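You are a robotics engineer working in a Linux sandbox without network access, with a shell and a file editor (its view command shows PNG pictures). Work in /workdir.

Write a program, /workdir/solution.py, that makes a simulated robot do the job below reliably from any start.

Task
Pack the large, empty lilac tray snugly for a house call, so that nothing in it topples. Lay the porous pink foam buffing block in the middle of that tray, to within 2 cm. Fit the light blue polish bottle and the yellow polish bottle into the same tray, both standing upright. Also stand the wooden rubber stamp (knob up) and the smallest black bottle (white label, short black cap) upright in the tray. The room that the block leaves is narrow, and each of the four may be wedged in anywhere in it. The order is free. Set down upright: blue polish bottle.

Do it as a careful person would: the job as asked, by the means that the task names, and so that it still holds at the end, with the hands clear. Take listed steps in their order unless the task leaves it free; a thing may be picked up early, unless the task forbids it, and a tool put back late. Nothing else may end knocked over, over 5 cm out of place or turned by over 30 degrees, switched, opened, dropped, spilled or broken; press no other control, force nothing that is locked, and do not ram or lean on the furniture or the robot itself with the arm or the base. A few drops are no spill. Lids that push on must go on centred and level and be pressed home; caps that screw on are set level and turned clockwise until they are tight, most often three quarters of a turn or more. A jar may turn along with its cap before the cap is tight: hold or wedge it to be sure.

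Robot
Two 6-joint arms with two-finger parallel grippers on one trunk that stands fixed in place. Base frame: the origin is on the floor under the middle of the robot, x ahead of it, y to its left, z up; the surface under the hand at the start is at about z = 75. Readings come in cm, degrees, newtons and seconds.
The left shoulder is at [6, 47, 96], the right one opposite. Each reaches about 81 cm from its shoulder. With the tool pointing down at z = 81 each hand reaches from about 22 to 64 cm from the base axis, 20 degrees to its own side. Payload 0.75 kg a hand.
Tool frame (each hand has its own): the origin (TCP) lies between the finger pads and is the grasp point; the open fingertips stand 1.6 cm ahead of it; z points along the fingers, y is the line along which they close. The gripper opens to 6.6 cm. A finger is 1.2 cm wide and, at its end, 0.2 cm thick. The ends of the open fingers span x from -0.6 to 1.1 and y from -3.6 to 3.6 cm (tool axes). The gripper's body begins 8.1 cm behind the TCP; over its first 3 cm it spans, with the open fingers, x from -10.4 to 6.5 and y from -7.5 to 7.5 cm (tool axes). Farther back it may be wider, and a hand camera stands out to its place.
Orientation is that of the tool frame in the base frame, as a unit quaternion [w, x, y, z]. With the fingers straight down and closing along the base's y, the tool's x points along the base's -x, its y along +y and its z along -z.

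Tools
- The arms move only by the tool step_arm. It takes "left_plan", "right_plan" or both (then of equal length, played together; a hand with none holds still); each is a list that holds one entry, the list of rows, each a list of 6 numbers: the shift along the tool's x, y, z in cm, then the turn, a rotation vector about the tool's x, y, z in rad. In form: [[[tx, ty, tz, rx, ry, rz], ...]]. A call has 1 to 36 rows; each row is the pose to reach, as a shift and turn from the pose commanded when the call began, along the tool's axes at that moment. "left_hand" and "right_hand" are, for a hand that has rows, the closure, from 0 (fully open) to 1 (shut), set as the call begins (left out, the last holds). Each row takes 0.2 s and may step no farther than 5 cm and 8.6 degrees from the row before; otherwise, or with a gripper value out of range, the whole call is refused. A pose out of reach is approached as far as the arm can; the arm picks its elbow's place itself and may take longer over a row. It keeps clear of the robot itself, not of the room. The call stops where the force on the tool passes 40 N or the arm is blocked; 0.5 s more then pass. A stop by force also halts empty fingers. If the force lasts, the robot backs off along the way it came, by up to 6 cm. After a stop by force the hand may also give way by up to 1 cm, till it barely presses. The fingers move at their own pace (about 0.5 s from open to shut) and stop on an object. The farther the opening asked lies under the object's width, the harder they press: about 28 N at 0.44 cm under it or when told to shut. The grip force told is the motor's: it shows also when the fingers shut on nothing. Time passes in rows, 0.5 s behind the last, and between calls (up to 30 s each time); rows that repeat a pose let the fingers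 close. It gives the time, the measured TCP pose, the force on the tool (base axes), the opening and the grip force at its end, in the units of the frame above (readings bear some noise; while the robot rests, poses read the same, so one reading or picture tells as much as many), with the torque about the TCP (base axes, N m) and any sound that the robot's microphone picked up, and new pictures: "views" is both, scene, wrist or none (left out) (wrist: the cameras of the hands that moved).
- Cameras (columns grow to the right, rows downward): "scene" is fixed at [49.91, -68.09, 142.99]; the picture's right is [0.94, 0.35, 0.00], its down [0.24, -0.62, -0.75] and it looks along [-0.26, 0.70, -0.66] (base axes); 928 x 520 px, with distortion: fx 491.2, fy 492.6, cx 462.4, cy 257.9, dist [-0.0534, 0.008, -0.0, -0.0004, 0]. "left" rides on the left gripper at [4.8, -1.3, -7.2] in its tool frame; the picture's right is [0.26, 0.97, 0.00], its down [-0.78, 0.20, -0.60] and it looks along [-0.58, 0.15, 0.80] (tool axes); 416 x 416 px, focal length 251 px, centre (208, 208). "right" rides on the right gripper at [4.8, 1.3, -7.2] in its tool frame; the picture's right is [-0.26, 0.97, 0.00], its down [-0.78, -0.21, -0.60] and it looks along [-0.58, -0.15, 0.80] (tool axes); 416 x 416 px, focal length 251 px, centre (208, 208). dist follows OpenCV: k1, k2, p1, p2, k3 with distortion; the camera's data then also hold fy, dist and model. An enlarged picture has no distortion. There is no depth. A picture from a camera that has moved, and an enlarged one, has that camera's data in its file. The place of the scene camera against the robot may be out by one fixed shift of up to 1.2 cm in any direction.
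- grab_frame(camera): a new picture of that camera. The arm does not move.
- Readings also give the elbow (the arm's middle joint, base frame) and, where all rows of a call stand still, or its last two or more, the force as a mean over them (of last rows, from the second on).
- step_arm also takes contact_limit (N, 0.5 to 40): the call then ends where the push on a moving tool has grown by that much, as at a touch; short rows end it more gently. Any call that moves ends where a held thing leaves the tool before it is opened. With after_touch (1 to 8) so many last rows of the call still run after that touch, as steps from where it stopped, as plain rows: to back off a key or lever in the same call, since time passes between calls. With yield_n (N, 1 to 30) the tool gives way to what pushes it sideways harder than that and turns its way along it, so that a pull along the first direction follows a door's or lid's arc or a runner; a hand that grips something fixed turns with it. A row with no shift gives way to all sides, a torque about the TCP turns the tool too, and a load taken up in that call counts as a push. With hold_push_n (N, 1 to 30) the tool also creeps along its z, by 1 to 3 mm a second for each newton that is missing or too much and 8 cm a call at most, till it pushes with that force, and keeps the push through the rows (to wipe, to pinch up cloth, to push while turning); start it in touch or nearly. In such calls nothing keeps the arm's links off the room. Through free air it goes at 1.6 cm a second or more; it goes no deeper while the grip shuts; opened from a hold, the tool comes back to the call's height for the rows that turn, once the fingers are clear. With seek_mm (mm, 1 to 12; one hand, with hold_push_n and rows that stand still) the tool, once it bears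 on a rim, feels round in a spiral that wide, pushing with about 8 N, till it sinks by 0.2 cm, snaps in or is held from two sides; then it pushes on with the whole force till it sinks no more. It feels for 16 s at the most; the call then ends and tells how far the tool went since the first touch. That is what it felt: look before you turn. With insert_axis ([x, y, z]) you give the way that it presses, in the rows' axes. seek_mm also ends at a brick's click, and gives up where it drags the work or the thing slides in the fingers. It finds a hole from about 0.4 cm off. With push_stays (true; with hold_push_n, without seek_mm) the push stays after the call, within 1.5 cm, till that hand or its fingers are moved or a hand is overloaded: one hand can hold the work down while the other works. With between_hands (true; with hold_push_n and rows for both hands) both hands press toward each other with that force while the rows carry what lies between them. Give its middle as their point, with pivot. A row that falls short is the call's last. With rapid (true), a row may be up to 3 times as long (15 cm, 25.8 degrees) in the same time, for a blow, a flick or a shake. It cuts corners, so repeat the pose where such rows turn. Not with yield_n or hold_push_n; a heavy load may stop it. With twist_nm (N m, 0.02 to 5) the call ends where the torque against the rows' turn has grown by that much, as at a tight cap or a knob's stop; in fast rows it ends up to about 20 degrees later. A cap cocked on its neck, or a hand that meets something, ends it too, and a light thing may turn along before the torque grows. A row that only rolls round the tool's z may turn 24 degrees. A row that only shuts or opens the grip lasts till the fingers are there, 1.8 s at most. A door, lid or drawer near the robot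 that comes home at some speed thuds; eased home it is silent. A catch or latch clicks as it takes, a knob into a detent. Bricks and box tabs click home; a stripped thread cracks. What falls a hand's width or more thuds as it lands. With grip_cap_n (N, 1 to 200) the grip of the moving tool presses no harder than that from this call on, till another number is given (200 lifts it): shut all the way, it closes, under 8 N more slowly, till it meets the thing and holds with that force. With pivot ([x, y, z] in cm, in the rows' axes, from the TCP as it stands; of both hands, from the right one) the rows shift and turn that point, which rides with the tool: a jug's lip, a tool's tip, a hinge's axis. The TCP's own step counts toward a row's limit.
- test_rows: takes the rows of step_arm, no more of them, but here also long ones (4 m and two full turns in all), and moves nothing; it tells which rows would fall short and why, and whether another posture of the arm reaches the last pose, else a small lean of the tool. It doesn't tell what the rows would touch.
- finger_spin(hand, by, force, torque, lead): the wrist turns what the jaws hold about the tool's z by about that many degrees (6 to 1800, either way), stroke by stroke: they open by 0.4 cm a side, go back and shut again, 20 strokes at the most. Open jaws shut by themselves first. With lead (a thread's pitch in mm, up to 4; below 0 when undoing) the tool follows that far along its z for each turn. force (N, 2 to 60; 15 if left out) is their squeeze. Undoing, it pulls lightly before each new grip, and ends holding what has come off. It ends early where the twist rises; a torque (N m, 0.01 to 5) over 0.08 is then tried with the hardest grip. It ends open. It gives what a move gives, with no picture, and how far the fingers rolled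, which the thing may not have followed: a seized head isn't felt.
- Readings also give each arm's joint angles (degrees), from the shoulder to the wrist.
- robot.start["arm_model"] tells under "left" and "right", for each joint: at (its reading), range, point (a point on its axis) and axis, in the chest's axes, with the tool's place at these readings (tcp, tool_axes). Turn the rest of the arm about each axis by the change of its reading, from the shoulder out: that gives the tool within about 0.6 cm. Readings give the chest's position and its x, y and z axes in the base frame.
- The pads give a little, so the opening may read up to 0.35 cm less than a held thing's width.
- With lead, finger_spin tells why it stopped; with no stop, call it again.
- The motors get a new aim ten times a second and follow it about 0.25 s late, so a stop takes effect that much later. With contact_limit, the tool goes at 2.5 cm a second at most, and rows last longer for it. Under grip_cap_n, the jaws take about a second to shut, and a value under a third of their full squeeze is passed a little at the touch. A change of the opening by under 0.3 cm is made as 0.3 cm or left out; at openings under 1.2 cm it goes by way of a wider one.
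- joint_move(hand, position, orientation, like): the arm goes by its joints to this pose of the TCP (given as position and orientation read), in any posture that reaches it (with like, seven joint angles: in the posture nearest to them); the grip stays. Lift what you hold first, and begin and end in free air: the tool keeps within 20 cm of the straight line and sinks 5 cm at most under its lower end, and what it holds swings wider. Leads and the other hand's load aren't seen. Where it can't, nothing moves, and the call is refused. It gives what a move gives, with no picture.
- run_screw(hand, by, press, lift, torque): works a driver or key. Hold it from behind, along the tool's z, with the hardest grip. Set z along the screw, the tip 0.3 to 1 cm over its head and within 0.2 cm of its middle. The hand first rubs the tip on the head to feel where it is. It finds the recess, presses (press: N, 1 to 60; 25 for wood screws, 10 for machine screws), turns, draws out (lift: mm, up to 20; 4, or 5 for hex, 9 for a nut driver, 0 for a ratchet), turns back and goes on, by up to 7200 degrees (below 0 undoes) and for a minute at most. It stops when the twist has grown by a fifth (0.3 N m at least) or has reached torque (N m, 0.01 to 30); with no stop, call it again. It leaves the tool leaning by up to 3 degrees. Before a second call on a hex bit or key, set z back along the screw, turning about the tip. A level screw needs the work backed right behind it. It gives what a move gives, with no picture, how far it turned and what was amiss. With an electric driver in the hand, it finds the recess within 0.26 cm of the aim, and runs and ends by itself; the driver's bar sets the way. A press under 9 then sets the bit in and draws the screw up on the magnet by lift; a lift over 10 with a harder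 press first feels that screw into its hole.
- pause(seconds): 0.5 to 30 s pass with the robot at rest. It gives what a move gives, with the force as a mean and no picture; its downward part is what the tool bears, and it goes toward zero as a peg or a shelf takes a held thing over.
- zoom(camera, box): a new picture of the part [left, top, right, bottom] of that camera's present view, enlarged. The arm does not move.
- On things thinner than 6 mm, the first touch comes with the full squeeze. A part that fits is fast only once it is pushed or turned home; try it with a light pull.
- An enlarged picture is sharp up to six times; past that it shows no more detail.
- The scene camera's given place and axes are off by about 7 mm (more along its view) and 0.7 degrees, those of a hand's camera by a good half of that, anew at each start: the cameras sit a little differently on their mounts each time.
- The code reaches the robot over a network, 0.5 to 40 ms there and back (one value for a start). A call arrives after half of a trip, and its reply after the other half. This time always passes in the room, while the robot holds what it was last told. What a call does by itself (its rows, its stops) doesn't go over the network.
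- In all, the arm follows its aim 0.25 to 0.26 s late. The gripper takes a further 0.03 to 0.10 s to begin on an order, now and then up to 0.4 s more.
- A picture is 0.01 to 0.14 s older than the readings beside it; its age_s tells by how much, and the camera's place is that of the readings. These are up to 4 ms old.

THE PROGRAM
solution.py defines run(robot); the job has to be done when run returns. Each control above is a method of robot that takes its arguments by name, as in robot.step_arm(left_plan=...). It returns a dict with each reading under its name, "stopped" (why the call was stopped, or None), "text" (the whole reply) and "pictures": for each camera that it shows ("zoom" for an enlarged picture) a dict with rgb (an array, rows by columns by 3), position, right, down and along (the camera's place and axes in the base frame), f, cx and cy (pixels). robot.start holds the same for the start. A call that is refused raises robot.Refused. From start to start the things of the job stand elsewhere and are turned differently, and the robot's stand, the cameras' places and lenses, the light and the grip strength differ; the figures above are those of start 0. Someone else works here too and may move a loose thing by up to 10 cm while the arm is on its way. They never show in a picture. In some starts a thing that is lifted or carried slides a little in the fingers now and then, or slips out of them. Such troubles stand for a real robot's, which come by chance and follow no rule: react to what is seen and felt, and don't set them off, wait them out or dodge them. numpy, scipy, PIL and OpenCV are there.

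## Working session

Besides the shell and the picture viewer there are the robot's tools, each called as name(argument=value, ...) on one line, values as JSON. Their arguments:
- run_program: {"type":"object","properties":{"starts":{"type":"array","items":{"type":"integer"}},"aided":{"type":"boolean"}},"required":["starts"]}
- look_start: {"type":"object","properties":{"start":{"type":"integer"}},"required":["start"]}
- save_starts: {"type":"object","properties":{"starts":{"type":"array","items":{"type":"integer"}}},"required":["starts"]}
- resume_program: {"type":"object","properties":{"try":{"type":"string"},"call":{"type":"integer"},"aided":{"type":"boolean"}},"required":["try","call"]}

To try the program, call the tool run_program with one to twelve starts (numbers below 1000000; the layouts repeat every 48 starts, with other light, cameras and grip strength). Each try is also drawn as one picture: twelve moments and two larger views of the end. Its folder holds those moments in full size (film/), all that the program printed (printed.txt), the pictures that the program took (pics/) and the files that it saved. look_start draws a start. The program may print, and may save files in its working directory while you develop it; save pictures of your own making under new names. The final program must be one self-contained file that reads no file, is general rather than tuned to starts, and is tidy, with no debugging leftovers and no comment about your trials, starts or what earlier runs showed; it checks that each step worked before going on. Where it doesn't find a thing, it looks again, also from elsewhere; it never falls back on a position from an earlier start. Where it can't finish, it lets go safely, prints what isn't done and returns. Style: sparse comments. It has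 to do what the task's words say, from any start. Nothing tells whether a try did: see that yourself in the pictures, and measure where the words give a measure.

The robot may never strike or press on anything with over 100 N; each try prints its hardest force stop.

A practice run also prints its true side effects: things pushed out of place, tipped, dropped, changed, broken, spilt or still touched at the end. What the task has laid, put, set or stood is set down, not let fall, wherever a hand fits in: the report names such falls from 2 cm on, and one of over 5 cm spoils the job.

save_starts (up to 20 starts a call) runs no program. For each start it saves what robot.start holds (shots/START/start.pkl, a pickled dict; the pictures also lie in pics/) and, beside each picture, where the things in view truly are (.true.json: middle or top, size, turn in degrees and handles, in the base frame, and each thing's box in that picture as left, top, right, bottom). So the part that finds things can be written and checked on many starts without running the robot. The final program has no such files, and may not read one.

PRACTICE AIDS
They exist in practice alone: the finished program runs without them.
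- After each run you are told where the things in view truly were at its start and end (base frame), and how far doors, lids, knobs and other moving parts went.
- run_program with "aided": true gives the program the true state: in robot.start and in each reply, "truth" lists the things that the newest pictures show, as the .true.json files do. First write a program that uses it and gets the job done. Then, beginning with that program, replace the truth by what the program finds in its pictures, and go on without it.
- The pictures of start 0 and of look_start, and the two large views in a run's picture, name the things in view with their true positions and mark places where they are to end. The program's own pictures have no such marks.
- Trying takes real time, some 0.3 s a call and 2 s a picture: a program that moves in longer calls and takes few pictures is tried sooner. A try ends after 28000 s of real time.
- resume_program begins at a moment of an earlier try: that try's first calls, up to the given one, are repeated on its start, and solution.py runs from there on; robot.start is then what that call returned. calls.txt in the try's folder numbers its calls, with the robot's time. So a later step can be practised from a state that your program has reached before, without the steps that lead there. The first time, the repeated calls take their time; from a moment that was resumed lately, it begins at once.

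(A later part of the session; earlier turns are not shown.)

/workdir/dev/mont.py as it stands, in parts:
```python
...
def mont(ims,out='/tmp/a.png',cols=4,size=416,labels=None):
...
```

```bash
cd /workdir && ls && wc -l src/* dev/* && cat src/a_vision.py
```

```text
dev
pics
runs
shots
solution.py
src
start0
tab.py
  405 src/a_vision.py
    8 dev/armrep.py
   68 dev/armtest.py
   39 dev/base.py
   26 dev/col.py
   22 dev/dettest.py
   20 dev/fing.py
   33 dev/fing2.py
   21 dev/kin.py
   20 dev/models.py
   10 dev/mont.py
   37 dev/objfit.py
   29 dev/pack.py
   29 dev/shapefit.py
   28 dev/trayfit.py
  109 dev/vis.py
  904 total
"""Pack the lilac tray: the block in the middle, three bottles and the stamp upright beside it.

Things are found by fitting their outlines to the pictures. Every grip and every set-down is
steered by the hand camera, which sees fingers, load and tray at once. Units: cm and rad.
"""
import cv2
import numpy as np
from numpy.linalg import inv, norm
from scipy.optimize import minimize
from scipy.spatial import ConvexHull
from scipy.spatial.transform import Rotation

TABLE = 75.0
WORK_X, WORK_Y = (16, 52), (-50, 44)
FLOOR = 0.4
INNER = np.array([5.2, 4.2])
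UP = np.array([0.0, 0.0, 1.0])


class Trouble(Exception):
    """A step did not work out."""


# ---------------------------------------------------------------- poses

def turn(vector):
    return cv2.Rodrigues(np.asarray(vector, float))[0]


def turn_of(R):
    return Rotation.from_matrix(R).as_rotvec()


def frame(p=(0, 0, 0), R=np.eye(3)):
    T = np.eye(4)
    T[:3, :3], T[:3, 3] = R, p
    return T


def flat(x, y, z, yaw=0.0):
    return frame((x, y, z), turn(UP * yaw))


def apply(T, points):
    return np.asarray(points) @ T[:3, :3].T + T[:3, 3]


def about(pivot, R):
    return frame(pivot - R @ pivot, R)


def raised(T, height):
    return frame(UP * height) @ T


def yaw_of(T):
    return np.arctan2(T[1, 0], T[0, 0])


def lean_of(T):
    return np.arccos(np.clip(T[2, 2], -1, 1))


def wrap(angle, period=2 * np.pi):
    return (angle + period / 2) % period - period / 2


def righting(axis):
    """The shortest turn that points the axis up."""
    normal = np.cross(axis, UP)
    return turn(normal / (norm(normal) + 1e-12) * np.arctan2(norm(normal), axis[2]))


# ---------------------------------------------------------------- shapes

def lathe(profile):
    a = np.arange(32) * np.pi / 16
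    return np.concatenate([np.c_[r * np.cos(a), r * np.sin(a), np.full(32, z)] for r, z in profile])


def slab(hx, hy, corner, levels):
    return np.array([[sx * (hx - corner + (corner - inset) * np.cos(a)),
                      sy * (hy - corner + (corner - inset) * np.sin(a)), z]
                     for inset, z in levels for sx in (1, -1) for sy in (1, -1)
                     for a in np.linspace(0, np.pi / 2, 4)])


def box(xs, ys, zs):
    return np.array([[x, y, z] for x in xs for y in ys for z in zs], float)


class Shape:
    """Convex parts. `seen` picks the outline points that show as edges; `light` weighs brightness."""

    def __init__(self, parts, seen=None, light=1.0):
        self.parts, self.seen, self.light = parts, seen, light
        self.points = np.concatenate(parts)
        self.planes = [np.unique(ConvexHull(p).equations.round(3), axis=0) for p in parts]

    def solids(self, T, margin=0.0):
        back = inv(T)
        return [planes @ back - [0, 0, 0, margin] for planes in self.planes]


def mirrored(parts, width):
    return [(np.array(p, float) + [0, width / 2, 0]) * [1, side, 1] for p in parts for side in (1, -1)]


def finger_tips(width):
    tip = np.r_[box((.75, -.24), (.01, .19), (1.6,)),
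                [[1.4, .49, -3.5], [-2.02, .49, -3.5], [1.78, 2.42, -3.5], [-1.5, 2.42, -3.5]]]
    return Shape(mirrored([tip], width), seen=lambda X: X[:, 2] > -2)


def fingers(width):
    blade = np.r_[box((.75, -.25), (0, .2), (1.6,)),
                  [[1.8, .7, -6.5], [-3.1, .7, -6.5], [2.4, 3.8, -6.5], [-2.2, 3.8, -6.5]]]
    return Shape(mirrored([blade, box((-2, 2.4), (.6, 7), (-3.5, -8))], width))


def block_shape(width=2.52):
    return Shape([slab(4.5, width / 2, .1, [(.05, 0), (0, .1), (0, 2.4), (.05, 2.5)])], light=.5)


PALM = Shape([box((-10.4, 6.5), (-7.5, 7.5), (-8.1, -12))])
TRAY = Shape([slab(5.5, 4.5, .6, [(.13, 0), (0, .4), (0, 1.76), (.04, 1.8)])], light=.3)
WALLS = Shape([box((5.2 * s, 5.5 * s), (-4.5, 4.5), (0, 1.8)) for s in (1, -1)]
              + [box((-5.5, 5.5), (4.2 * s, 4.5 * s), (0, 1.8)) for s in (1, -1)])
POLISH = Shape([lathe([(1.17, 0), (1.48, .25), (1.5, 2.6), (1.4, 3.1), (1.13, 3.5), (.85, 3.75)]),
                lathe([(.9, 3.84), (.77, 7.1), (.72, 7.2)])])
PRIMER = Shape([lathe([(.82, 0), (1, .2), (.98, 3.3), (.93, 3.7), (.6, 3.95)]),
                lathe([(.81, 4.05), (.7, 6.7), (.65, 6.8)])], seen=lambda X: abs(X[:, 2] - 4) > .1)
STAMP = Shape([slab(1.14, 1.14, .2, [(.1, .36), (0, .48), (0, 1.47), (.1, 1.59)]),
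               lathe([(.7, 1.59), (.54, 3.2)]),
               lathe([(.54, 3.2), (1, 4.6), (1.18, 5.2), (1.16, 5.7), (1.07, 6.1), (.78, 6.4), (.24, 6.6)])],
              seen=lambda X: abs(X[:, 2] - 3.2) > .05)


class Thing:
    """Footprint: a rectangle of these half sizes, grown by the radius. The origin is the middle of the foot.

    Colour: log red/green, log blue/green and log green of one part, each less the table's, and their spreads.
    """

    def __init__(self, name, shape, colour, spread, part=0, half=(0, 0), radius=0.0, period=None,
                 grip=0.0, width=0.0, force=0.0):
        self.name, self.shape, self.part = name, shape, part
        self.colour, self.spread = np.float32(colour), np.float32(spread)
        self.half, self.radius, self.period = np.array(half, float), radius, period
        self.grip, self.width, self.force = grip, width, force
        self.height = shape.points[:, 2].max()
        self.pose = None

    @property
    def lying(self):
        return lean_of(self.pose) > 1


def make_things():
    polish = dict(radius=1.5, grip=5.9, width=1.8, force=18)
    return (Thing("tray", TRAY, (-.12, .4, .35), (.07, .12, .4), half=(5.5, 4.5), period=np.pi),
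            Thing("buffing block", block_shape(), (.16, .37, .05), (.09, .12, .45), half=(4.5, 1.25), period=np.pi,
                  grip=2.4, width=2.5, force=6),
            Thing("blue bottle", POLISH, (-.39, .43, .05), (.14, .16, .45), **polish),
            Thing("yellow bottle", POLISH, (-.09, -.34, .2), (.09, .14, .45), **polish),
            Thing("stamp", STAMP, (-.02, -.06, .05), (.07, .1, .45), part=2, half=(1.18, 1.18), period=np.pi / 2,
                  grip=5.2, width=2.3, force=15),
            Thing("black bottle", PRIMER, (-.08, .13, -1.3), (.15, .18, .35), part=1, radius=1.0,
                  grip=5.9, width=1.6, force=18))


# ---------------------------------------------------------------- pictures

def camera_pose(picture):
    axes = np.array([picture["right"], picture["down"], picture["along"]], float).T
    return frame(picture["position"], Rotation.from_matrix(axes).as_matrix())


class View:
    """A pinhole picture with the camera's pose."""

    def __init__(self, picture, pose=None):
        self.rgb, self.f = np.ascontiguousarray(picture["rgb"]), picture["f"]
        self.centre = np.array([picture["cx"], picture["cy"]]) - .5
        self.size = np.array(self.rgb.shape[1::-1])
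        self.pose = camera_pose(picture) if pose is None else pose
        if "dist" in picture:
            K = np.array([[self.f, 0, self.centre[0]], [0, self.f, self.centre[1]], [0, 0, 1]])
            lens = K.copy()
            lens[1, 1] = picture.get("fy", self.f)
            self.rgb = cv2.undistort(self.rgb, lens, np.array(picture["dist"], float), None, K)
        self.soft = cv2.GaussianBlur(self.rgb.astype(np.float32), (0, 0), .7)
        self.lab = cv2.cvtColor(self.soft / 255, cv2.COLOR_RGB2Lab)
        self._slopes, self._tint = {}, None

    def depth(self, points):
        return np.maximum((points - self.pose[:3, 3]) @ self.pose[:3, 2], .3)

    def pixels(self, points):
        across = (points - self.pose[:3, 3]) @ self.pose[:3, :2]
        return across / self.depth(points)[..., None] * self.f + self.centre

    def contains(self, uv):
        return ((uv > 3) & (uv < self.size - 4)).all(-1)

    def on_level(self, uv, z):
        ray = self.pose[:3, :3] @ np.r_[(uv - self.centre) / self.f, 1]
        return self.pose[:3, 3] + ray * (z - self.pose[2, 3]) / min(ray[2], -.05)

    def slopes(self, light):
        """Edge strength across each of eight directions, from 0 to 1."""
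        if light not in self._slopes:
            lab = cv2.GaussianBlur(self.lab, (0, 0), 1.0) * np.float32([light, 1, 1])
            gx, gy = cv2.Sobel(lab, -1, 1, 0) / 8, cv2.Sobel(lab, -1, 0, 1) / 8
            g = np.array([norm(gx * np.cos(a) + gy * np.sin(a), axis=2) for a in np.arange(8) * np.pi / 8], np.float32)
            self._slopes[light] = g / (g + 1.5)
        return self._slopes[light]

    def tint(self):
        """Colours measured against the table's, which takes out the light and the camera's cast."""
        if self._tint is None:
            r, g, b = np.log(self.soft + 8).transpose(2, 0, 1)
            tint = np.dstack([r - g, b - g, g])
            uv = self.pixels(grid(WORK_X, WORK_Y, .7, TABLE))
            seen = lookup(tint, uv[self.contains(uv)])
            wood = seen[(seen[:, 0] > .08) & (seen[:, 1] < -.08)]
            self._tint = tint - np.median(wood if len(wood) > 20 else tint.reshape(-1, 3), 0)
        return self._tint

    def likeness(self, colour, spread):
        return np.exp(-.5 * (((self.tint() - colour) / spread) ** 2).sum(2) / 1.5)


def grid(xs, ys, step, z):
    return np.array([[x, y, z] for x in np.arange(xs[0], xs[1] + .01, step) for y in np.arange(ys[0], ys[1] + .01, step)])


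def lookup(image, uv):
    uv = np.clip(uv.round().astype(int), 0, np.array(image.shape[1::-1]) - 1)
    return image[uv[..., 1], uv[..., 0]]


def hidden(points, eye, solids):
    """Which points have one of the convex solids between them and the eye."""
    out = np.zeros(len(points), bool)
    for planes in solids:
        start, rate = points @ planes[:, :3].T + planes[:, 3], (eye - points) @ planes[:, :3].T
        t = -start / np.where(abs(rate) < 1e-9, 1e-9, rate)
        out |= np.where(rate <= -1e-9, t, 0).max(1, initial=0) < np.where(rate > -1e-9, t, 1).min(1, initial=1)
    return out


def outline(view, shape, T, solids=(), gap=3.0):
    """The visible outline: points in the shape's frame, outward picture normals, and their parts."""
    own, found = shape.solids(T, .02), []
    for k, part in enumerate(shape.parts):
        world = apply(T, part)
        uv, z = view.pixels(world), view.depth(world)
        i = cv2.convexHull(uv.astype(np.float32), returnPoints=False)[:, 0]
        j = np.roll(i, -1)
        edge = uv[j] - uv[i]
        length = norm(edge, axis=1) + 1e-9
        ends = np.r_[0, np.cumsum(length)]
        along = np.arange(gap / 2, min(ends[-1], 5000), gap)
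        m = np.searchsorted(ends, along) - 1
        a = (along - ends[m]) / length[m]
        a = a * z[i[m]] / (a * z[i[m]] + (1 - a) * z[j[m]])
        X = part[i[m]] + a[:, None] * (part[j[m]] - part[i[m]])
        rows = np.c_[X, edge[m, ::-1] / length[m, None] * [1, -1], np.full(len(m), k)]
        rows = rows[view.contains(view.pixels(apply(T, X))) & (shape.seen(X) if shape.seen else True)]
        found.append(rows[~hidden(apply(T, rows[:, :3]), view.pose[:3, 3], [*own[:k], *own[k + 1:], *solids])])
    rows = np.concatenate(found)
    return rows[:, :3], rows[:, 3:5], rows[:, 5]


def edges(view, uv, normals, reach, light):
    """Offset and strength of the likeliest edge along each normal."""
    t = np.arange(-reach - 1.5, reach + 1.6, .5)
    lines = uv[:, None] + t[None, :, None] * normals[:, None]
    side = normals[:, None, ::-1] * [1, -1]
    profile = sum(cv2.remap(view.lab, (lines + k * side).astype(np.float32), None, cv2.INTER_LINEAR,
                            borderMode=cv2.BORDER_REPLICATE) for k in (-1, 0, 1)) / 3 * [light, 1, 1]
    g, t = norm(profile[:, 4:] - profile[:, :-4], axis=2), t[2:-2]
    peak = (g[:, 1:-1] >= g[:, :-2]) & (g[:, 1:-1] > g[:, 2:])
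    k = (peak * np.sqrt(g[:, 1:-1]) * np.exp(-.5 * (t[1:-1] / reach) ** 2)).argmax(1) + 1
    a, b, c = (g[np.arange(len(k)), k + d] for d in (-1, 0, 1))
    return t[k] + .25 * (a - c) / np.minimum(a - 2 * b + c, -1e-6) * peak.any(1), b * peak.any(1)


def refine(view, shape, T, guess, sigma, pivot, solids=(), reaches=(6, 5, 4, 3, 2, 2)):
    """Pull the outline onto the edges. Sigma: how far the guess may shift, and turn about the pivot.

    Gives the pose and the share of the outline that lies on an edge.
    """
    weight, anchor = np.asarray(sigma, float) ** -2, apply(inv(guess), pivot)
    for reach in reaches:
        X, normals, _ = outline(view, shape, T, solids)
        if len(X) < 10:
            return T, 0.0
        P, centre = apply(T, X), apply(T, anchor)
        uv = view.pixels(P)
        offset, strength = edges(view, uv, normals, reach, shape.light)
        pull = (normals @ view.pose[:3, :2].T * view.f
                - ((uv - view.centre) * normals).sum(1)[:, None] * view.pose[:3, 2]) / view.depth(P)[:, None]
        J = np.c_[pull, np.cross(P - centre, pull)]
        moved, step = np.r_[centre - pivot, turn_of(T[:3, :3] @ guess[:3, :3].T)], np.zeros(6)
        for _ in range(4):
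            w = strength / (strength + 4) / (1 + ((offset - J @ step) / (.3 * reach)) ** 2) ** 2
            step = np.linalg.solve(J.T @ (J * w[:, None]) + np.diag(weight), J.T @ (w * offset) - moved * weight)
        T = frame(step[:3]) @ about(centre, turn(step[3:])) @ T
    match = np.exp(-.5 * ((offset - J @ step) / .8) ** 2) * np.clip((strength - 1) / 3, 0, 1)
    return T, float(match.mean())


def edge_scores(view, uv, normals, light, radius):
    """How well the outline lies on edges, for each shift in the picture within the radius."""
    steps = np.arange(-radius, radius + 1, max(1.5, radius / 25))
    shifts = np.stack(np.meshgrid(steps, steps), -1).reshape(-1, 1, 2)
    bins = (np.arctan2(normals[:, 1], normals[:, 0]) / np.pi * 8).round().astype(int) % 8
    at = np.clip((uv + shifts).round().astype(int), 0, view.size - 1)
    return shifts, (view.slopes(light)[bins, at[..., 1], at[..., 0]] * view.contains(at)).mean(1)


def fit(view, shape, guess, sigma, solids=(), pivot=None, tries=10, enough=.85):
    """Refine from several beginnings around the guess; gives the best pose and its match."""
    sigma, pivot = np.asarray(sigma, float), guess[:3, 3] if pivot is None else pivot
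    rng, best, best_score = np.random.default_rng(0), (guess, 0.0), -np.inf
    full = len(outline(view, shape, guess, solids)[0])
    for k in range(tries if full >= 10 else 0):
        d = rng.normal(size=6) * sigma * [.5, .5, 1, .7, .7, 1] * (k > 1)
        T = frame(d[:3]) @ about(pivot, turn(d[3:])) @ guess
        X, normals, _ = outline(view, shape, T, solids, gap=5)
        if k and len(X) > 5:
            P = apply(T, X)
            scale = view.depth(P).mean() / view.f
            shifts, scores = edge_scores(view, view.pixels(P), normals, shape.light, 2.5 * sigma[0] / scale)
            T = frame(view.pose[:3, :2] @ shifts[scores.argmax(), 0] * scale) @ T
        T, match = refine(view, shape, T, guess, sigma, pivot, solids,
                          (12, 9, 7, 5, 4, 3, 2, 2) if k % 3 == 2 else (6, 5, 4, 3, 2, 2))
        moved = np.r_[apply(T @ inv(guess), pivot) - pivot, turn_of(T[:3, :3] @ guess[:3, :3].T)] / sigma
        score = match * min(1, len(outline(view, shape, T, solids)[0]) / (.7 * full)) - .003 * moved @ moved
        if score > best_score:
            best, best_score = (T, match), score
        if best_score > enough:
            break
    return best


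def colour_points(view, thing, T, solids=()):
    """Picture points just inside and just outside the thing's coloured part."""
    X, normals, part = outline(view, thing.shape, T, solids, gap=4)
    uv, normals = view.pixels(apply(T, X[part == thing.part])), normals[part == thing.part]
    depth = .45 * view.f / view.depth(T[:3, 3])
    return uv - depth * normals, uv + depth * normals


def colour_match(view, thing, T, solids=()):
    inside = colour_points(view, thing, T, solids)[0]
    return float(lookup(view.likeness(thing.colour, thing.spread), inside).mean()) if len(inside) else 0.0


def attitudes(thing, lying):
    """Ways the thing can rest on a level surface at the origin."""
    if lying:
        rest = frame(UP * max(thing.radius, thing.half[0]), turn([0, np.pi / 2, 0])) @ frame(-UP * thing.height / 2)
        return [flat(0, 0, 0, a) @ rest for a in np.arange(24) * np.pi / 12]
    count = 1 if thing.period is None else 4 if thing.period < 2 else 18
    return [flat(0, 0, 0, k * (thing.period or 0) / count) for k in range(count)]


def detect(view, thing, places, lying=False, solids=(), taken=(), slack=.01, tile=5.0):
    """Search the tiles around the places for the thing; gives its pose and a score."""
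    like = view.likeness(thing.colour, thing.spread)
    wooden = thing.shape is STAMP
    proposals = []
    for place in places:
        middle = place + UP * (1 if lying else thing.height / 2)
        centre, scale = view.pixels(middle), view.f / view.depth(middle)
        near = lookup(like, centre + grid((-5, 5), (-5, 5), .5, 0)[:, :2] * scale)
        if not view.contains(centre) or (near > .5).sum() < 3:
            continue
        found = []
        for attitude in attitudes(thing, lying):
            T = frame(place) @ attitude
            X, normals, _ = outline(view, thing.shape, T, gap=max(2, scale / 2.5))
            inside, outside = colour_points(view, thing, T)
            if len(X) < 10 or len(inside) < 4:
                continue
            shifts, scores = edge_scores(view, view.pixels(apply(T, X)), normals, thing.shape.light, .65 * tile * scale)
            scores += .5 * lookup(like, inside[::2] + shifts).mean(1)
            if not wooden:
                scores -= .5 * lookup(like, outside[::2] + shifts).mean(1)
            shift = view.on_level(centre + shifts[scores.argmax(), 0], middle[2]) - middle
            found.append((scores.max(), frame(shift) @ T))
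        proposals += sorted(found, key=lambda f: -f[0])[:2]
    best = (None, 0.0)
    proposals = [p for p in proposals if all(norm(p[1][:2, 3] - t[:2]) > 1.8 for t in taken)]
    for _, T in sorted(proposals, key=lambda p: -p[0])[:10]:
        T, match = refine(view, thing.shape, T, T, [1, 1, 20 * slack, slack, slack, .3], T[:3, 3], solids,
                          (4, 3, 3, 2, 2))
        shown = len(outline(view, thing.shape, T, solids)[0]) / max(1, len(outline(view, thing.shape, T)[0]))
        score = match * min(1, shown / .6) * min(1, colour_match(view, thing, T, solids) / .4)
        if score > best[1]:
            best = (T, score)
    return best
```

```bash
cd /workdir && cat dev/armtest.py dev/base.py dev/dettest.py dev/mont.py dev/pack.py
```

```text
import numpy as np, cv2, pickle
from scipy.spatial.transform import Rotation as Rot
def turn(v): return cv2.Rodrigues(np.asarray(v, float))[0]
def turn_of(R): return Rot.from_matrix(R).as_rotvec()
def frame(p=(0, 0, 0), R=np.eye(3)):
    T = np.eye(4); T[:3, :3], T[:3, 3] = R, p
    return T
inv = np.linalg.inv
def twist(T): return np.r_[T[:3, 3], turn_of(T[:3, :3])]
J6=[0,1,3,4,5,6]
LOG=[]
class Arm:
    def __init__(s,robot,side):
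        s.robot,s.side=robot,side;start=robot.start;m=start['arm_model'][side]
        C=np.array(start['chest axes']).T;o=np.array(start['chest position'])
        s.at=np.radians(m['at'])[J6];s.pt=np.array(m['point'])[J6]@C.T+o;s.ax=np.array(m['axis'])[J6]@C.T
        s.ax/=np.linalg.norm(s.ax,axis=1)[:,None]
        s.home=frame(C@m['tcp']+o,Rot.from_matrix(C@np.array(m['tool_axes']).T).as_matrix())
        s.read(start);s.aim=s.q.copy()
        s.lag=np.radians([[-.1,-1.5,-.6,-.15,-.2,-.2],[.1,.7,.4,.15,.2,.2]])
    def fk(s,q):
        R=np.eye(3);t=np.zeros(3);A=[];P=[]
        for a,p,d in zip(s.ax,s.pt,q-s.at):
            A.append(R@a);P.append(R@p+t)
            Q=turn(a*d);t=t+R@(p-Q@p);R=R@Q
        T=frame(t,R)@s.home;A=np.array(A)
        return T,np.r_[np.cross(A,T[:3,3]-np.array(P)).T,A.T]
    def ik(s,T,q):
        for i in range(30):
            F,J=s.fk(q);e=np.r_[T[:3,3]-F[:3,3],turn_of(T[:3,:3]@F[:3,:3].T)]
            if abs(e).max()<1e-4:break
            q=q+np.clip(np.linalg.solve(J,e),-.3,.3)
        return q
    def read(s,r):
        q=np.radians(r[s.side+'_joint angles'])[J6];T,J=s.fk(q)
        s.q=q+J[:3].T@np.linalg.solve(J[:3]@J[:3].T+np.eye(3)*300,r[s.side+'_position']-T[:3,3]);s.T=s.fk(s.q)[0]
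    def go(s,T,gain=.7,hold=1,tag=''):
        q1=s.ik(T,s.q);n=int(max(np.linalg.norm(T[:3,3]-s.T[:3,3])/1.6,abs(q1-s.q).max()/.08))+2
        q=s.q;lag=s.aim-s.q;rows=[];A=inv(s.fk(s.aim)[0]);q0=s.q
        for k in range(1,n+1):
            u=(1-np.cos(np.pi*k/n))/2
            qk=s.ik(frame(s.T[:3,3]*(1-u)+T[:3,3]*u,s.fk(s.q*(1-u)+q1*u)[0][:3,:3]),q)
            d=(qk-q)*n if n>2 else q1-s.q
            way=np.sign(d)*(abs(d)>np.radians(.06));lag=np.where(way>0,s.lag[1],np.where(way<0,s.lag[0],lag));q=qk
            row=twist(A@s.fk(q+lag)[0]);last=np.array(rows[-1]) if rows else np.zeros(6)
            m=int(max(np.linalg.norm((row-last)[:3])/4.8,np.linalg.norm((row-last)[3:])/.145))+1
            rows+=[list(last+(row-last)*(i+1)/m) for i in range(m)]
        r=s.robot.step_arm(**{s.side+'_plan':[rows+rows[-1:]*hold]})
        s.aim=q+lag;s.read(r);e=s.aim-s.q
        for j in range(6):
            if way[j]:s.lag[int(way[j]>0),j]+=gain*(e[j]-s.lag[int(way[j]>0),j])
        LOG.append(dict(side=s.side,tag=tag,T=T,got=s.T,q0=q0,q1=q1,q=s.q,aim=s.aim,lag=lag,stop=r['stopped']))
def run(robot):
    try:main(robot)
    finally:pickle.dump(LOG,open('log.pkl','wb'))
def main(robot):
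    rng=np.random.default_rng(1);D=turn([0,np.pi,0])
    for side,sg in(('left',1),('right',-1)):
        A=Arm(robot,side)
        for c in([30,14*sg],[36,2*sg]):
            for rep in range(2):
                p=np.array([*c,89.]);A.go(frame(p,D),tag='big')
                for dz in(-1,-1.5,-1.2,-.6):
                    p=p+[*rng.normal(size=2)*.15,dz]
                    for it in range(3):A.go(frame(p,D),tag=f'it{it}',hold=1+2*rep)
                A.go(frame(p+[0,0,2],D),tag='lift')
        A.go(frame([30,30*sg,100],D),tag='big')
    pickle.dump(LOG,open('log.pkl','wb'))
import numpy as np, pickle
from scipy.spatial.transform import Rotation as Rot
def quat(q): return Rot.from_quat([q[1],q[2],q[3],q[0]]).as_matrix()
def rv(v): return Rot.from_rotvec(v).as_matrix()
def lg(R): return Rot.from_matrix(R).as_rotvec()
def down(yaw,tilt=0):
    return rv([0,0,np.radians(yaw)])@rv([0,np.pi-np.radians(tilt),0])
LOG=[]
class Arm:
    def __init__(s,robot,side):
        s.r=robot;s.side=side;s.last=robot.start
        s.p=np.array(robot.start[side+'_position']);s.R=quat(robot.start[side+'_orientation'])
    def read(s): return np.array(s.last[s.side+'_position']),quat(s.last[s.side+'_orientation'])
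    def go(s,p=None,R=None,step=3,hold=1,grip=None,tag='',**k):
        p=s.p if p is None else np.array(p,float);R=s.R if R is None else R
        d=s.R.T@(p-s.p);w=lg(s.R.T@R)
        n=int(max(1,np.ceil(np.linalg.norm(d)/step),np.ceil(np.linalg.norm(w)/0.14)))
        rows=[list(np.r_[d,w]*min(1,(i+1)/n)) for i in range(n+hold)]
        if grip is not None:k[s.side+'_hand']=grip
        r=s.r.step_arm(**{s.side+'_plan':[rows]},**k)
        s.p,s.R=p,R;s.last=r
        LOG.append(dict(kind='go',side=s.side,tag=tag,p=p,R=R,r={a:b for a,b in r.items() if a!='pictures'}))
        if r['stopped']:print('STOP',tag,r['stopped'])
        return r
    def settle(s,p,R,n=2,**k):
        s.go(p,R,**k)
        for i in range(n):
            q,Q=s.read()
            s.go(s.p+(p-q),R@Q.T@s.R,tag='settle')
    def pic(s,tag,box=None,cam=None):
        cam=cam or s.side
        r=s.r.grab_frame(camera=cam) if box is None else s.r.zoom(camera=cam,box=box)
        LOG.append(dict(kind='pic',side=s.side,cam=cam,tag=tag,pic=list(r['pictures'].values())[0],truth=r.get('truth'),r={a:b for a,b in s.last.items() if a!='pictures'}))
        return r
def truth(r,name):
    for t in r['truth']:
        if t['name']==name and 'centre' in t:return t
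def save(robot):
    pickle.dump(dict(log=LOG,start=robot.start),open('log.pkl','wb'))
import sys,pickle,json,time;sys.path.insert(0,'src');sys.path.insert(0,'dev')
from a_vision import *
from base import quat
np.set_printoptions(precision=2,suppress=True,linewidth=200)
NM=['swab tray','buffing block','sky polish bottle','lemon polish bottle','rubber stamp','primer bottle']
def truth(s):
    o={}
    for t in json.load(open(f'shots/{s}/pics/000_scene.true.json'))['things']:
        if t['name'] in NM:o[t['name']]=(np.array(t.get('centre',t.get('top'))[:2]),t['yaw'])
    return o
if __name__=='__main__':
  for s in range(32):
    d=pickle.load(open(f'shots/{s}/start.pkl','rb'));v=View(d['pictures']['scene']);tr=truth(s);t0=time.time();o=f'{s:2d}'
    for th,n in zip(make_things(),NM):
        T,sc=detect(v,th,grid(WORK_X,WORK_Y,5,TABLE))
        e=norm(T[:2,3]-tr[n][0]) if T is not None else 99
        o+=f' |{sc:.2f} {e:4.1f}'+('!' if e>2.5 else ' ')
    for h in('left','right'):
        tool=frame(d[h+'_position'],Rotation.from_matrix(quat(d[h+'_orientation'])).as_matrix());p=d['pictures'][h]
        T,q=fit(View(p,inv(tool)@camera_pose(p)),finger_tips(d[h+'_width']),np.eye(4),[.4,.4,.45,.006,.006,.006],tries=30,enough=.9)
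        o+=f' {T[:3,3]} {q:.2f}'
    print(o,round(time.time()-t0,1))
import sys,pickle,cv2,numpy as np
def mont(ims,out='/tmp/a.png',cols=4,size=416,labels=None):
    h=max(int(i.shape[0]*size/i.shape[1]) for i in ims)
    rows=(len(ims)+cols-1)//cols
    M=np.zeros((rows*h,cols*size,3),np.uint8)
    for k,i in enumerate(ims):
        j=cv2.resize(i,(size,int(i.shape[0]*size/i.shape[1])),interpolation=cv2.INTER_AREA if size<i.shape[1] else cv2.INTER_CUBIC)
        if labels: cv2.putText(j,str(labels[k]),(3,14),0,.45,(255,255,0),1)
        M[k//cols*h:k//cols*h+j.shape[0],k%cols*size:(k%cols+1)*size]=j
    cv2.imwrite(out,M[...,::-1])
import numpy as np,sys
from scipy.optimize import minimize
def corners(c,a,h): 
    R=np.array([[np.cos(a),-np.sin(a)],[np.sin(a),np.cos(a)]]);return c+(np.array([[1,1],[1,-1],[-1,-1],[-1,1]])*h)@R.T
def dbox(p,c,a,h):
    R=np.array([[np.cos(a),-np.sin(a)],[np.sin(a),np.cos(a)]]);q=abs((p-c)@R)-h
    return np.linalg.norm(np.maximum(q,0),axis=-1)+np.minimum(q.max(-1),0)
H=np.array([5.2,4.2]);B=np.array([4.5,1.25]);S=np.array([1.2,1.2])
def cons(x,off,wb):
    c=x[-1];b=x[:2];a=x[2];s=x[3:5];sa=x[5];P=x[6:12].reshape(3,2);r=[1.5,1.5,1.0]
    cb=corners(b,a,B);cs=corners(s,sa,S)
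    o=[(H-abs(cb)).ravel()-c*wb,(H-abs(cs)).ravel()-c,dbox(cs,b,a,B)-c,dbox(cb,s,sa,S)-c,[off-np.linalg.norm(b)]]
    for i in range(3):
        o+=[H-abs(P[i])-r[i]-c,[dbox(P[i],b,a,B)-r[i]-c,dbox(P[i],s,sa,S)-r[i]-c]]
        for j in range(i):o.append([np.linalg.norm(P[i]-P[j])-r[i]-r[j]-c])
    return np.concatenate(o)
rng=np.random.default_rng(0)
np.set_printoptions(precision=2,suppress=True,linewidth=200)
for off,wb in [(1.5,1),(1.5,.3)]:
  res=[]
  for t in range(150):
    x=np.r_[rng.uniform(-1,1,2),rng.uniform(0,.8),rng.uniform(-1,1,2)*3.5,rng.uniform(0,1.5),rng.uniform(-3.5,3.5,6),-1]
    r=minimize(lambda x:-x[-1],x,constraints=dict(type='ineq',fun=cons,args=(off,wb)),method='SLSQP',options=dict(maxiter=80))
    if cons(r.x,off,wb).min()>-1e-3:res.append(r.x)
  res.sort(key=lambda x:-x[-1]);last=9
  n=0
  for x in res:
    if last-x[-1]>.004 and n<7:
        y=x.copy();y[[2,5]]=np.degrees(y[[2,5]]);print(off,wb,y);last=x[-1];n+=1
```

```bash
cd /workdir && python -c "
import pickle
d=pickle.load(open('shots/0/start.pkl','rb'))
for k,v in d.items():
    if k not in('pictures',): print(k, str(v)[:900])
for k,v in d['pictures'].items(): print(k,{a:b for a,b in v.items() if a!='rgb'})
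"; cat shots/0/pics/000_scene.true.json | head -c 3500; ls runs; cat dev/armrep.py
```

```text
stopped None
text time: 0.0
left_position: [31.15, 16.92, 108.99]
left_orientation: [-0.004, 0.0, 1.0, 0.004]
left_contact_force: [-0.3, -0.7, -0.5]
left_torque: [-0.02, -0.02, -0.02]
left_width: 6.6
left_finger_force: 0.1
left_joint angles: [50.1, 7.3, 0.0, 75.1, 0.0, 98.3, 50.1]
left_elbow: [12.21, 39.51, 125.0]
right_position: [27.05, -10.48, 107.39]
right_orientation: [-0.003, -0.001, 1.0, -0.004]
right_contact_force: [0.0, -0.1, 0.8]
right_torque: [-0.04, 0.01, 0.01]
right_width: 6.6
right_finger_force: 0.1
right_joint angles: [60.1, 13.0, 0.0, 70.3, 0.0, 97.3, 59.9]
right_elbow: [12.3, -36.1, 123.9]
chest position: [-0.01, 0.01, 95.98]
chest axes: [[1.0, 0.0, 0.0], [0.0, 1.0, 0.0], [0.0, 0.0, 1.0]]
time 0.0
left_position [31.15, 16.92, 108.99]
left_orientation [-0.004, 0.0, 1.0, 0.004]
left_contact_force [-0.3, -0.7, -0.5]
left_torque [-0.02, -0.02, -0.02]
left_width 6.6
left_finger_force 0.1
left_joint angles [50.1, 7.3, 0.0, 75.1, 0.0, 98.3, 50.1]
left_elbow [12.21, 39.51, 125.0]
right_position [27.05, -10.48, 107.39]
right_orientation [-0.003, -0.001, 1.0, -0.004]
right_contact_force [0.0, -0.1, 0.8]
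right_torque [-0.04, 0.01, 0.01]
right_width 6.6
right_finger_force 0.1
right_joint angles [60.1, 13.0, 0.0, 70.3, 0.0, 97.3, 59.9]
right_elbow [12.3, -36.1, 123.9]
chest position [-0.01, 0.01, 95.98]
chest axes [[1.0, 0.0, 0.0], [0.0, 1.0, 0.0], [0.0, 0.0, 1.0]]
arm_model {'left': {'at': [50.14, 7.29, 0.0, 75.12, -0.01, 98.3, 50.06], 'range': [[-175.0, 175.0], [-104.0, 70.0], [0.0, 0.0], [2.0, 178.0], [-175.0, 175.0], [-105.0, 126.0], [-175.0, 175.0]], 'point': [[6.0, 47.0, -4.81], [6.0, 47.0, 0.0], [6.0, 47.0, 0.0], [12.22, 39.55, 29.0], [24.93, 24.33, 31.65], [31.28, 16.72, 32.97], [31.2, 16.82, 22.49]], 'axis': [[0.0, 0.0, -1.0], [0.7676, 0.641, 0.0], [0.0, 0.0, 0.0], [0.7676, 0.641, 0.0], [-0.6353, 0.7608, -0.1322], [0.7676, 0.641, 0.0001], [0.0077, -0.0095, 0.9999]], 'slides': [False, False, False, False, False, False, False], 'tcp': [31.14, 16.91, 12.99], 'tool_axes': [[-1.0, 0.0005, 0.0069], [0.0005, 1.0, 0.0095], [-0.0069, 0.0095, -0.9999]]}, 'right': {'at': [60.07, 13.01, 0.0, 70.32, 0.04, 97.25, 59.92], 'range': [[-175.0, 175.0], [-104.0, 70.0], [0.0, 0.0], [2.0, 178.0], [-175.0, 175.0], [-105.0, 126.0], [-175.0, 175.0]], 'point': [[6.0, -47.0, 
scene {'position': array([ 49.91, -68.09, 142.99]), 'right': array([0.9353, 0.3537, 0.    ]), 'down': array([ 0.2352, -0.622 , -0.7469]), 'along': array([-0.2642,  0.6986, -0.6649]), 'f': 491.2, 'cx': 462.4, 'cy': 257.9, 'fy': 492.6, 'dist': array([-0.0534,  0.008 , -0.    , -0.0004,  0.    ]), 'model': 'radial', 'age_s': 0.115}
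right {'position': array([ 22.14,  -9.12, 114.57]), 'right': array([ 0.2528,  0.9675, -0.0082]), 'down': array([ 0.7793, -0.1986,  0.5943]), 'along': array([ 0.5734, -0.1567, -0.8041]), 'f': 251.2, 'cx': 208.0, 'cy': 208.0, 'age_s': 0.125}
left {'position': array([ 26.32,  15.55, 116.38]), 'right': array([-0.2567,  0.9665,  0.0121]), 'down': array([0.7798, 0.1997, 0.5934]), 'along': array([ 0.571 ,  0.1618, -0.8049]), 'f': 251.2, 'cx': 208.0, 'cy': 208.0, 'age_s': 0.131}
{"time_s": 0.0, "things": [{"name": "buffing block", "centre": [32.1, -11.0, 76.2], "size": [9.0, 2.5, 2.5], "yaw": 0.0, "tilt": 0, "foot_top_z": [75.0, 77.5], "box": [457, 303, 509, 334]}, {"name": "swab tray", "top": [29.3, 10.2, 75.4], "size": [10.4, 8.4], "yaw": -139.0}, {"name": "primer bottle", "centre": [32.0, 27.0, 77.4], "size": [2.0, 2.0, 4.9], "yaw": -90.0, "tilt": 0, "foot_top_z": [75.0, 79.9], "box": [529, 195, 539, 211]}, {"name": "rubber stamp", "centre": [31.4, -41.0, 78.3], "size": [2.4, 2.4, 6.6], "yaw": 47.0, "tilt": 0, "foot_top_z": [75.0, 81.6], "handles": [[31.4, -41.0, 80.4]], "box": [398, 441, 420, 478]}, {"name": "sky polish bottle", "centre": [40.0, 18.0, 77.4], "size": [3.0, 3.0, 4.8], "yaw": -90.0, "tilt": 0, "foot_top_z": [75.0, 79.8], "box": [552, 224, 567, 242]}, {"name": "lemon polish bottle", "centre": [40.0, -18.0, 77.4], "size": [3.0, 3.0, 4.8], "yaw": -90.0, "tilt": 0, "foot_top_z": [75.0, 79.8], "box": [504, 346, 523, 370]}, {"name": "sky brush cap", "centre": [40.0, 18.0, 78.9], "size": [1.9, 1.8, 6.6], "yaw": -90.0, "tilt": 0, "foot_top_z": [75.6, 82.2], "box": [557, 211, 566, 228]}, {"name": "primer brush cap", "centre": [32.0, 27.0, 78.7], "size": [1.6, 1.6, 6.2], "yaw": -90.0, "tilt": 0, "foot_top_z": [75.6, 81.8], "box": [532, 184, 540, 198]}, {"name": "lemon brush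 cap", "centre": [40.0, -18.0, 78.9], "size": [1.9, 1.8, 6.6], "yaw": -90.0, "tilt": 0, "foot_top_z": [75.6, 82.2], "box": [510, 333, 522, 354]}, {"name": "swab tray", "centre": [29.3, 10.2, 75.9], "size": [11.0, 9.0, 1.8], "yaw": -139.0, "tilt": 0, "foot_top_z": [75.0, 76.8], "box": [472, 226, 534, 267]}, {"name": "practice nail", "centre": [50.5, -21.5, 78.6], "size": [2.9, 1.2, 0.3], "yaw": 0.0, "tilt": 0, "foot_top_z": [78.5, 78.7], "box": [564, 381, 583, 391]}, {"name": "ninety second button", "centre": [52.0, 39.0, 85.0], "handles": [[52.0, 39.0, 85.2]], "moves": "slides", "axis": [0.0, 0.0, -1.0], "now": -0.0, "shut_open": [0.0, 0.2], "box": [629, 161, 637, 167]}, {"name": "gold nail stand", "centre": [50.5, -21.5, 76.8], "size": [3.2, 3.2, 3.6], "yaw": 0.0, "tilt": 0, "foot_top_z": [75.0, 78.6], "box": [560, 384, 580, 408]}, {"name": "practice nail", "centre": [51.1, -26.7, 78.6], "size": [2.9, 1.2, 0.3], "yaw": 0.0, "tilt": 0, "foot_top_z": [78.5, 78.7], "box": [560, 410, 581, 419]}, {"name": "sixty second button", "centre": [52.0, 43.0, 85.0], "handles": [[52.0, 43.0, 85.2]], "moves": "slides", "axis": [0.0, 0.0, -1.0], "now": -0.0, "shut_open": [0.0, 0.2], "box": [631, 154, 639, 158]}, {"name": "practice nail", "centre": [50.5, -31.9, 78.6], "size": [2.9, 1.2, 0.3], "yaw": 0.0, "tilt": 0, "foot_top_z": [78.5, 78.7], "box": [548, 439, 570, 450]}]}003_start0
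004_start0
005_start1
005_start4
005_start5
006_start2
007_start2
008_start2
import pickle,sys,numpy as np
np.set_printoptions(precision=2,suppress=True,linewidth=200)
L=pickle.load(open(sys.argv[1]+'/log.pkl','rb'))
E={}
for i,l in enumerate(L):
    e=(l['got']@[0,0,6,1]-l['T']@[0,0,6,1])[:3];E.setdefault(l['tag'],[]).append([np.hypot(*e[:2]),abs(e[2])])
    if len(sys.argv)>2 and int(sys.argv[2])<=i<int(sys.argv[3]):print(l['tag'],e,'want',np.degrees(l['q1']-l['q0'])[[1,2,4]],'got',np.degrees(l['q']-l['q0'])[[1,2,4]],'lag',np.degrees(l['lag'])[[1,2,4]],np.degrees(l['aim']-l['q'])[[1,2,4]])
for k,v in E.items():print(k,np.mean(v,0),np.max(v,0))
```

View /workdir/start0/pics/000_scene.png

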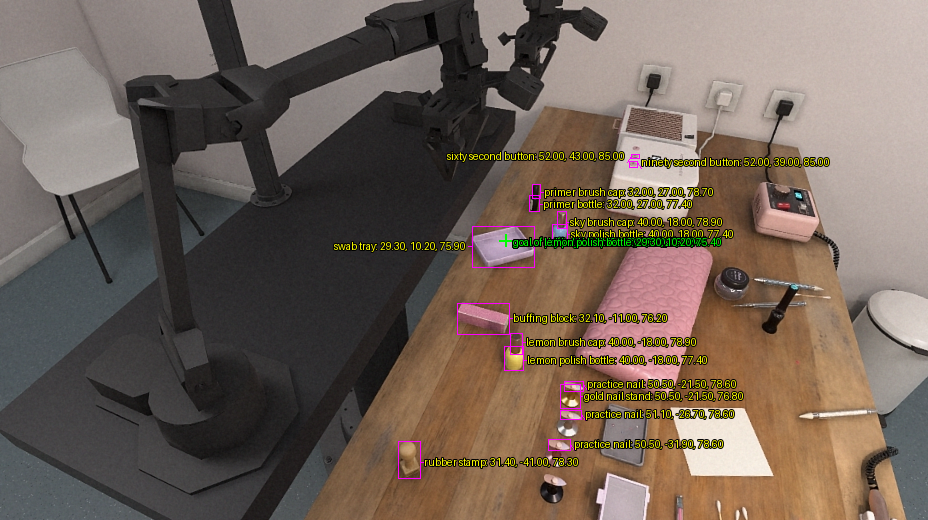

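```bash
cd /workdir && python -c "
import pickle,sys
sys.path.insert(0,'dev')
from mont import mont
L=pickle.load(open('runs/004_start0/log.pkl','rb'))['log']
P=[l for l in L if l['kind']=='pic']
print([(l['tag'],l['cam']) for l in P])
P=[l for l in P if l['cam']!='scene'][:20]
mont([l['pic']['rgb'] for l in P],cols=5,size=300,labels=[l['tag'] for l in P])
"; python - <<'E'
import json,collections
c=collections.Counter()
for s in range(32):
    for t in json.load(open(f'/workdir/shots/{s}/pics/000_scene.true.json'))['things']:
        c[t['name']]+=1
print(c)
E
```

```text
[('tray95_0', 'left'), ('tray88_0', 'left'), ('tray83_0', 'left'), ('tray83_-50', 'left'), ('tray83_40', 'left'), ('sky polish bottle above', 'left'), ('sky polish bottle at', 'left'), ('sky polish bottle shut', 'left'), ('sky polish bottle lifted', 'left'), ('sky polish bottle down', 'left'), ('primer bottle above', 'left'), ('primer bottle at', 'left'), ('primer bottle shut', 'left'), ('primer bottle lifted', 'left'), ('primer bottle down', 'left'), ('lemon polish bottle above', 'right'), ('lemon polish bottle at', 'right'), ('lemon polish bottle shut', 'right'), ('lemon polish bottle lifted', 'right'), ('lemon polish bottle down', 'right'), ('rubber stamp above', 'right'), ('rubber stamp at', 'right'), ('rubber stamp shut', 'right'), ('rubber stamp lifted', 'right'), ('rubber stamp down', 'right'), ('buffing block above', 'right'), ('buffing block at', 'right'), ('buffing block shut', 'right'), ('buffing block lifted', 'right'), ('buffing block down', 'right')]
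Counter({'practice nail': 92, 'swab tray': 58, 'buffing block': 32, 'primer bottle': 32, 'rubber stamp': 32, 'sky polish bottle': 32, 'lemon polish bottle': 32, 'sky brush cap': 31, 'lemon brush cap': 31, 'primer brush cap': 30, 'gold nail stand': 27, 'silver nail stand': 23, 'pink nail stand': 17, 'ninety second button': 12, 'quilted arm rest': 7, 'sixty second button': 5, 'thirty second button': 5, 'gel curing lamp': 4, 'black nail stand': 3, 'rhinestone box lid': 1, 'rhinestone box': 1, 'rhinestone tray': 1})
```

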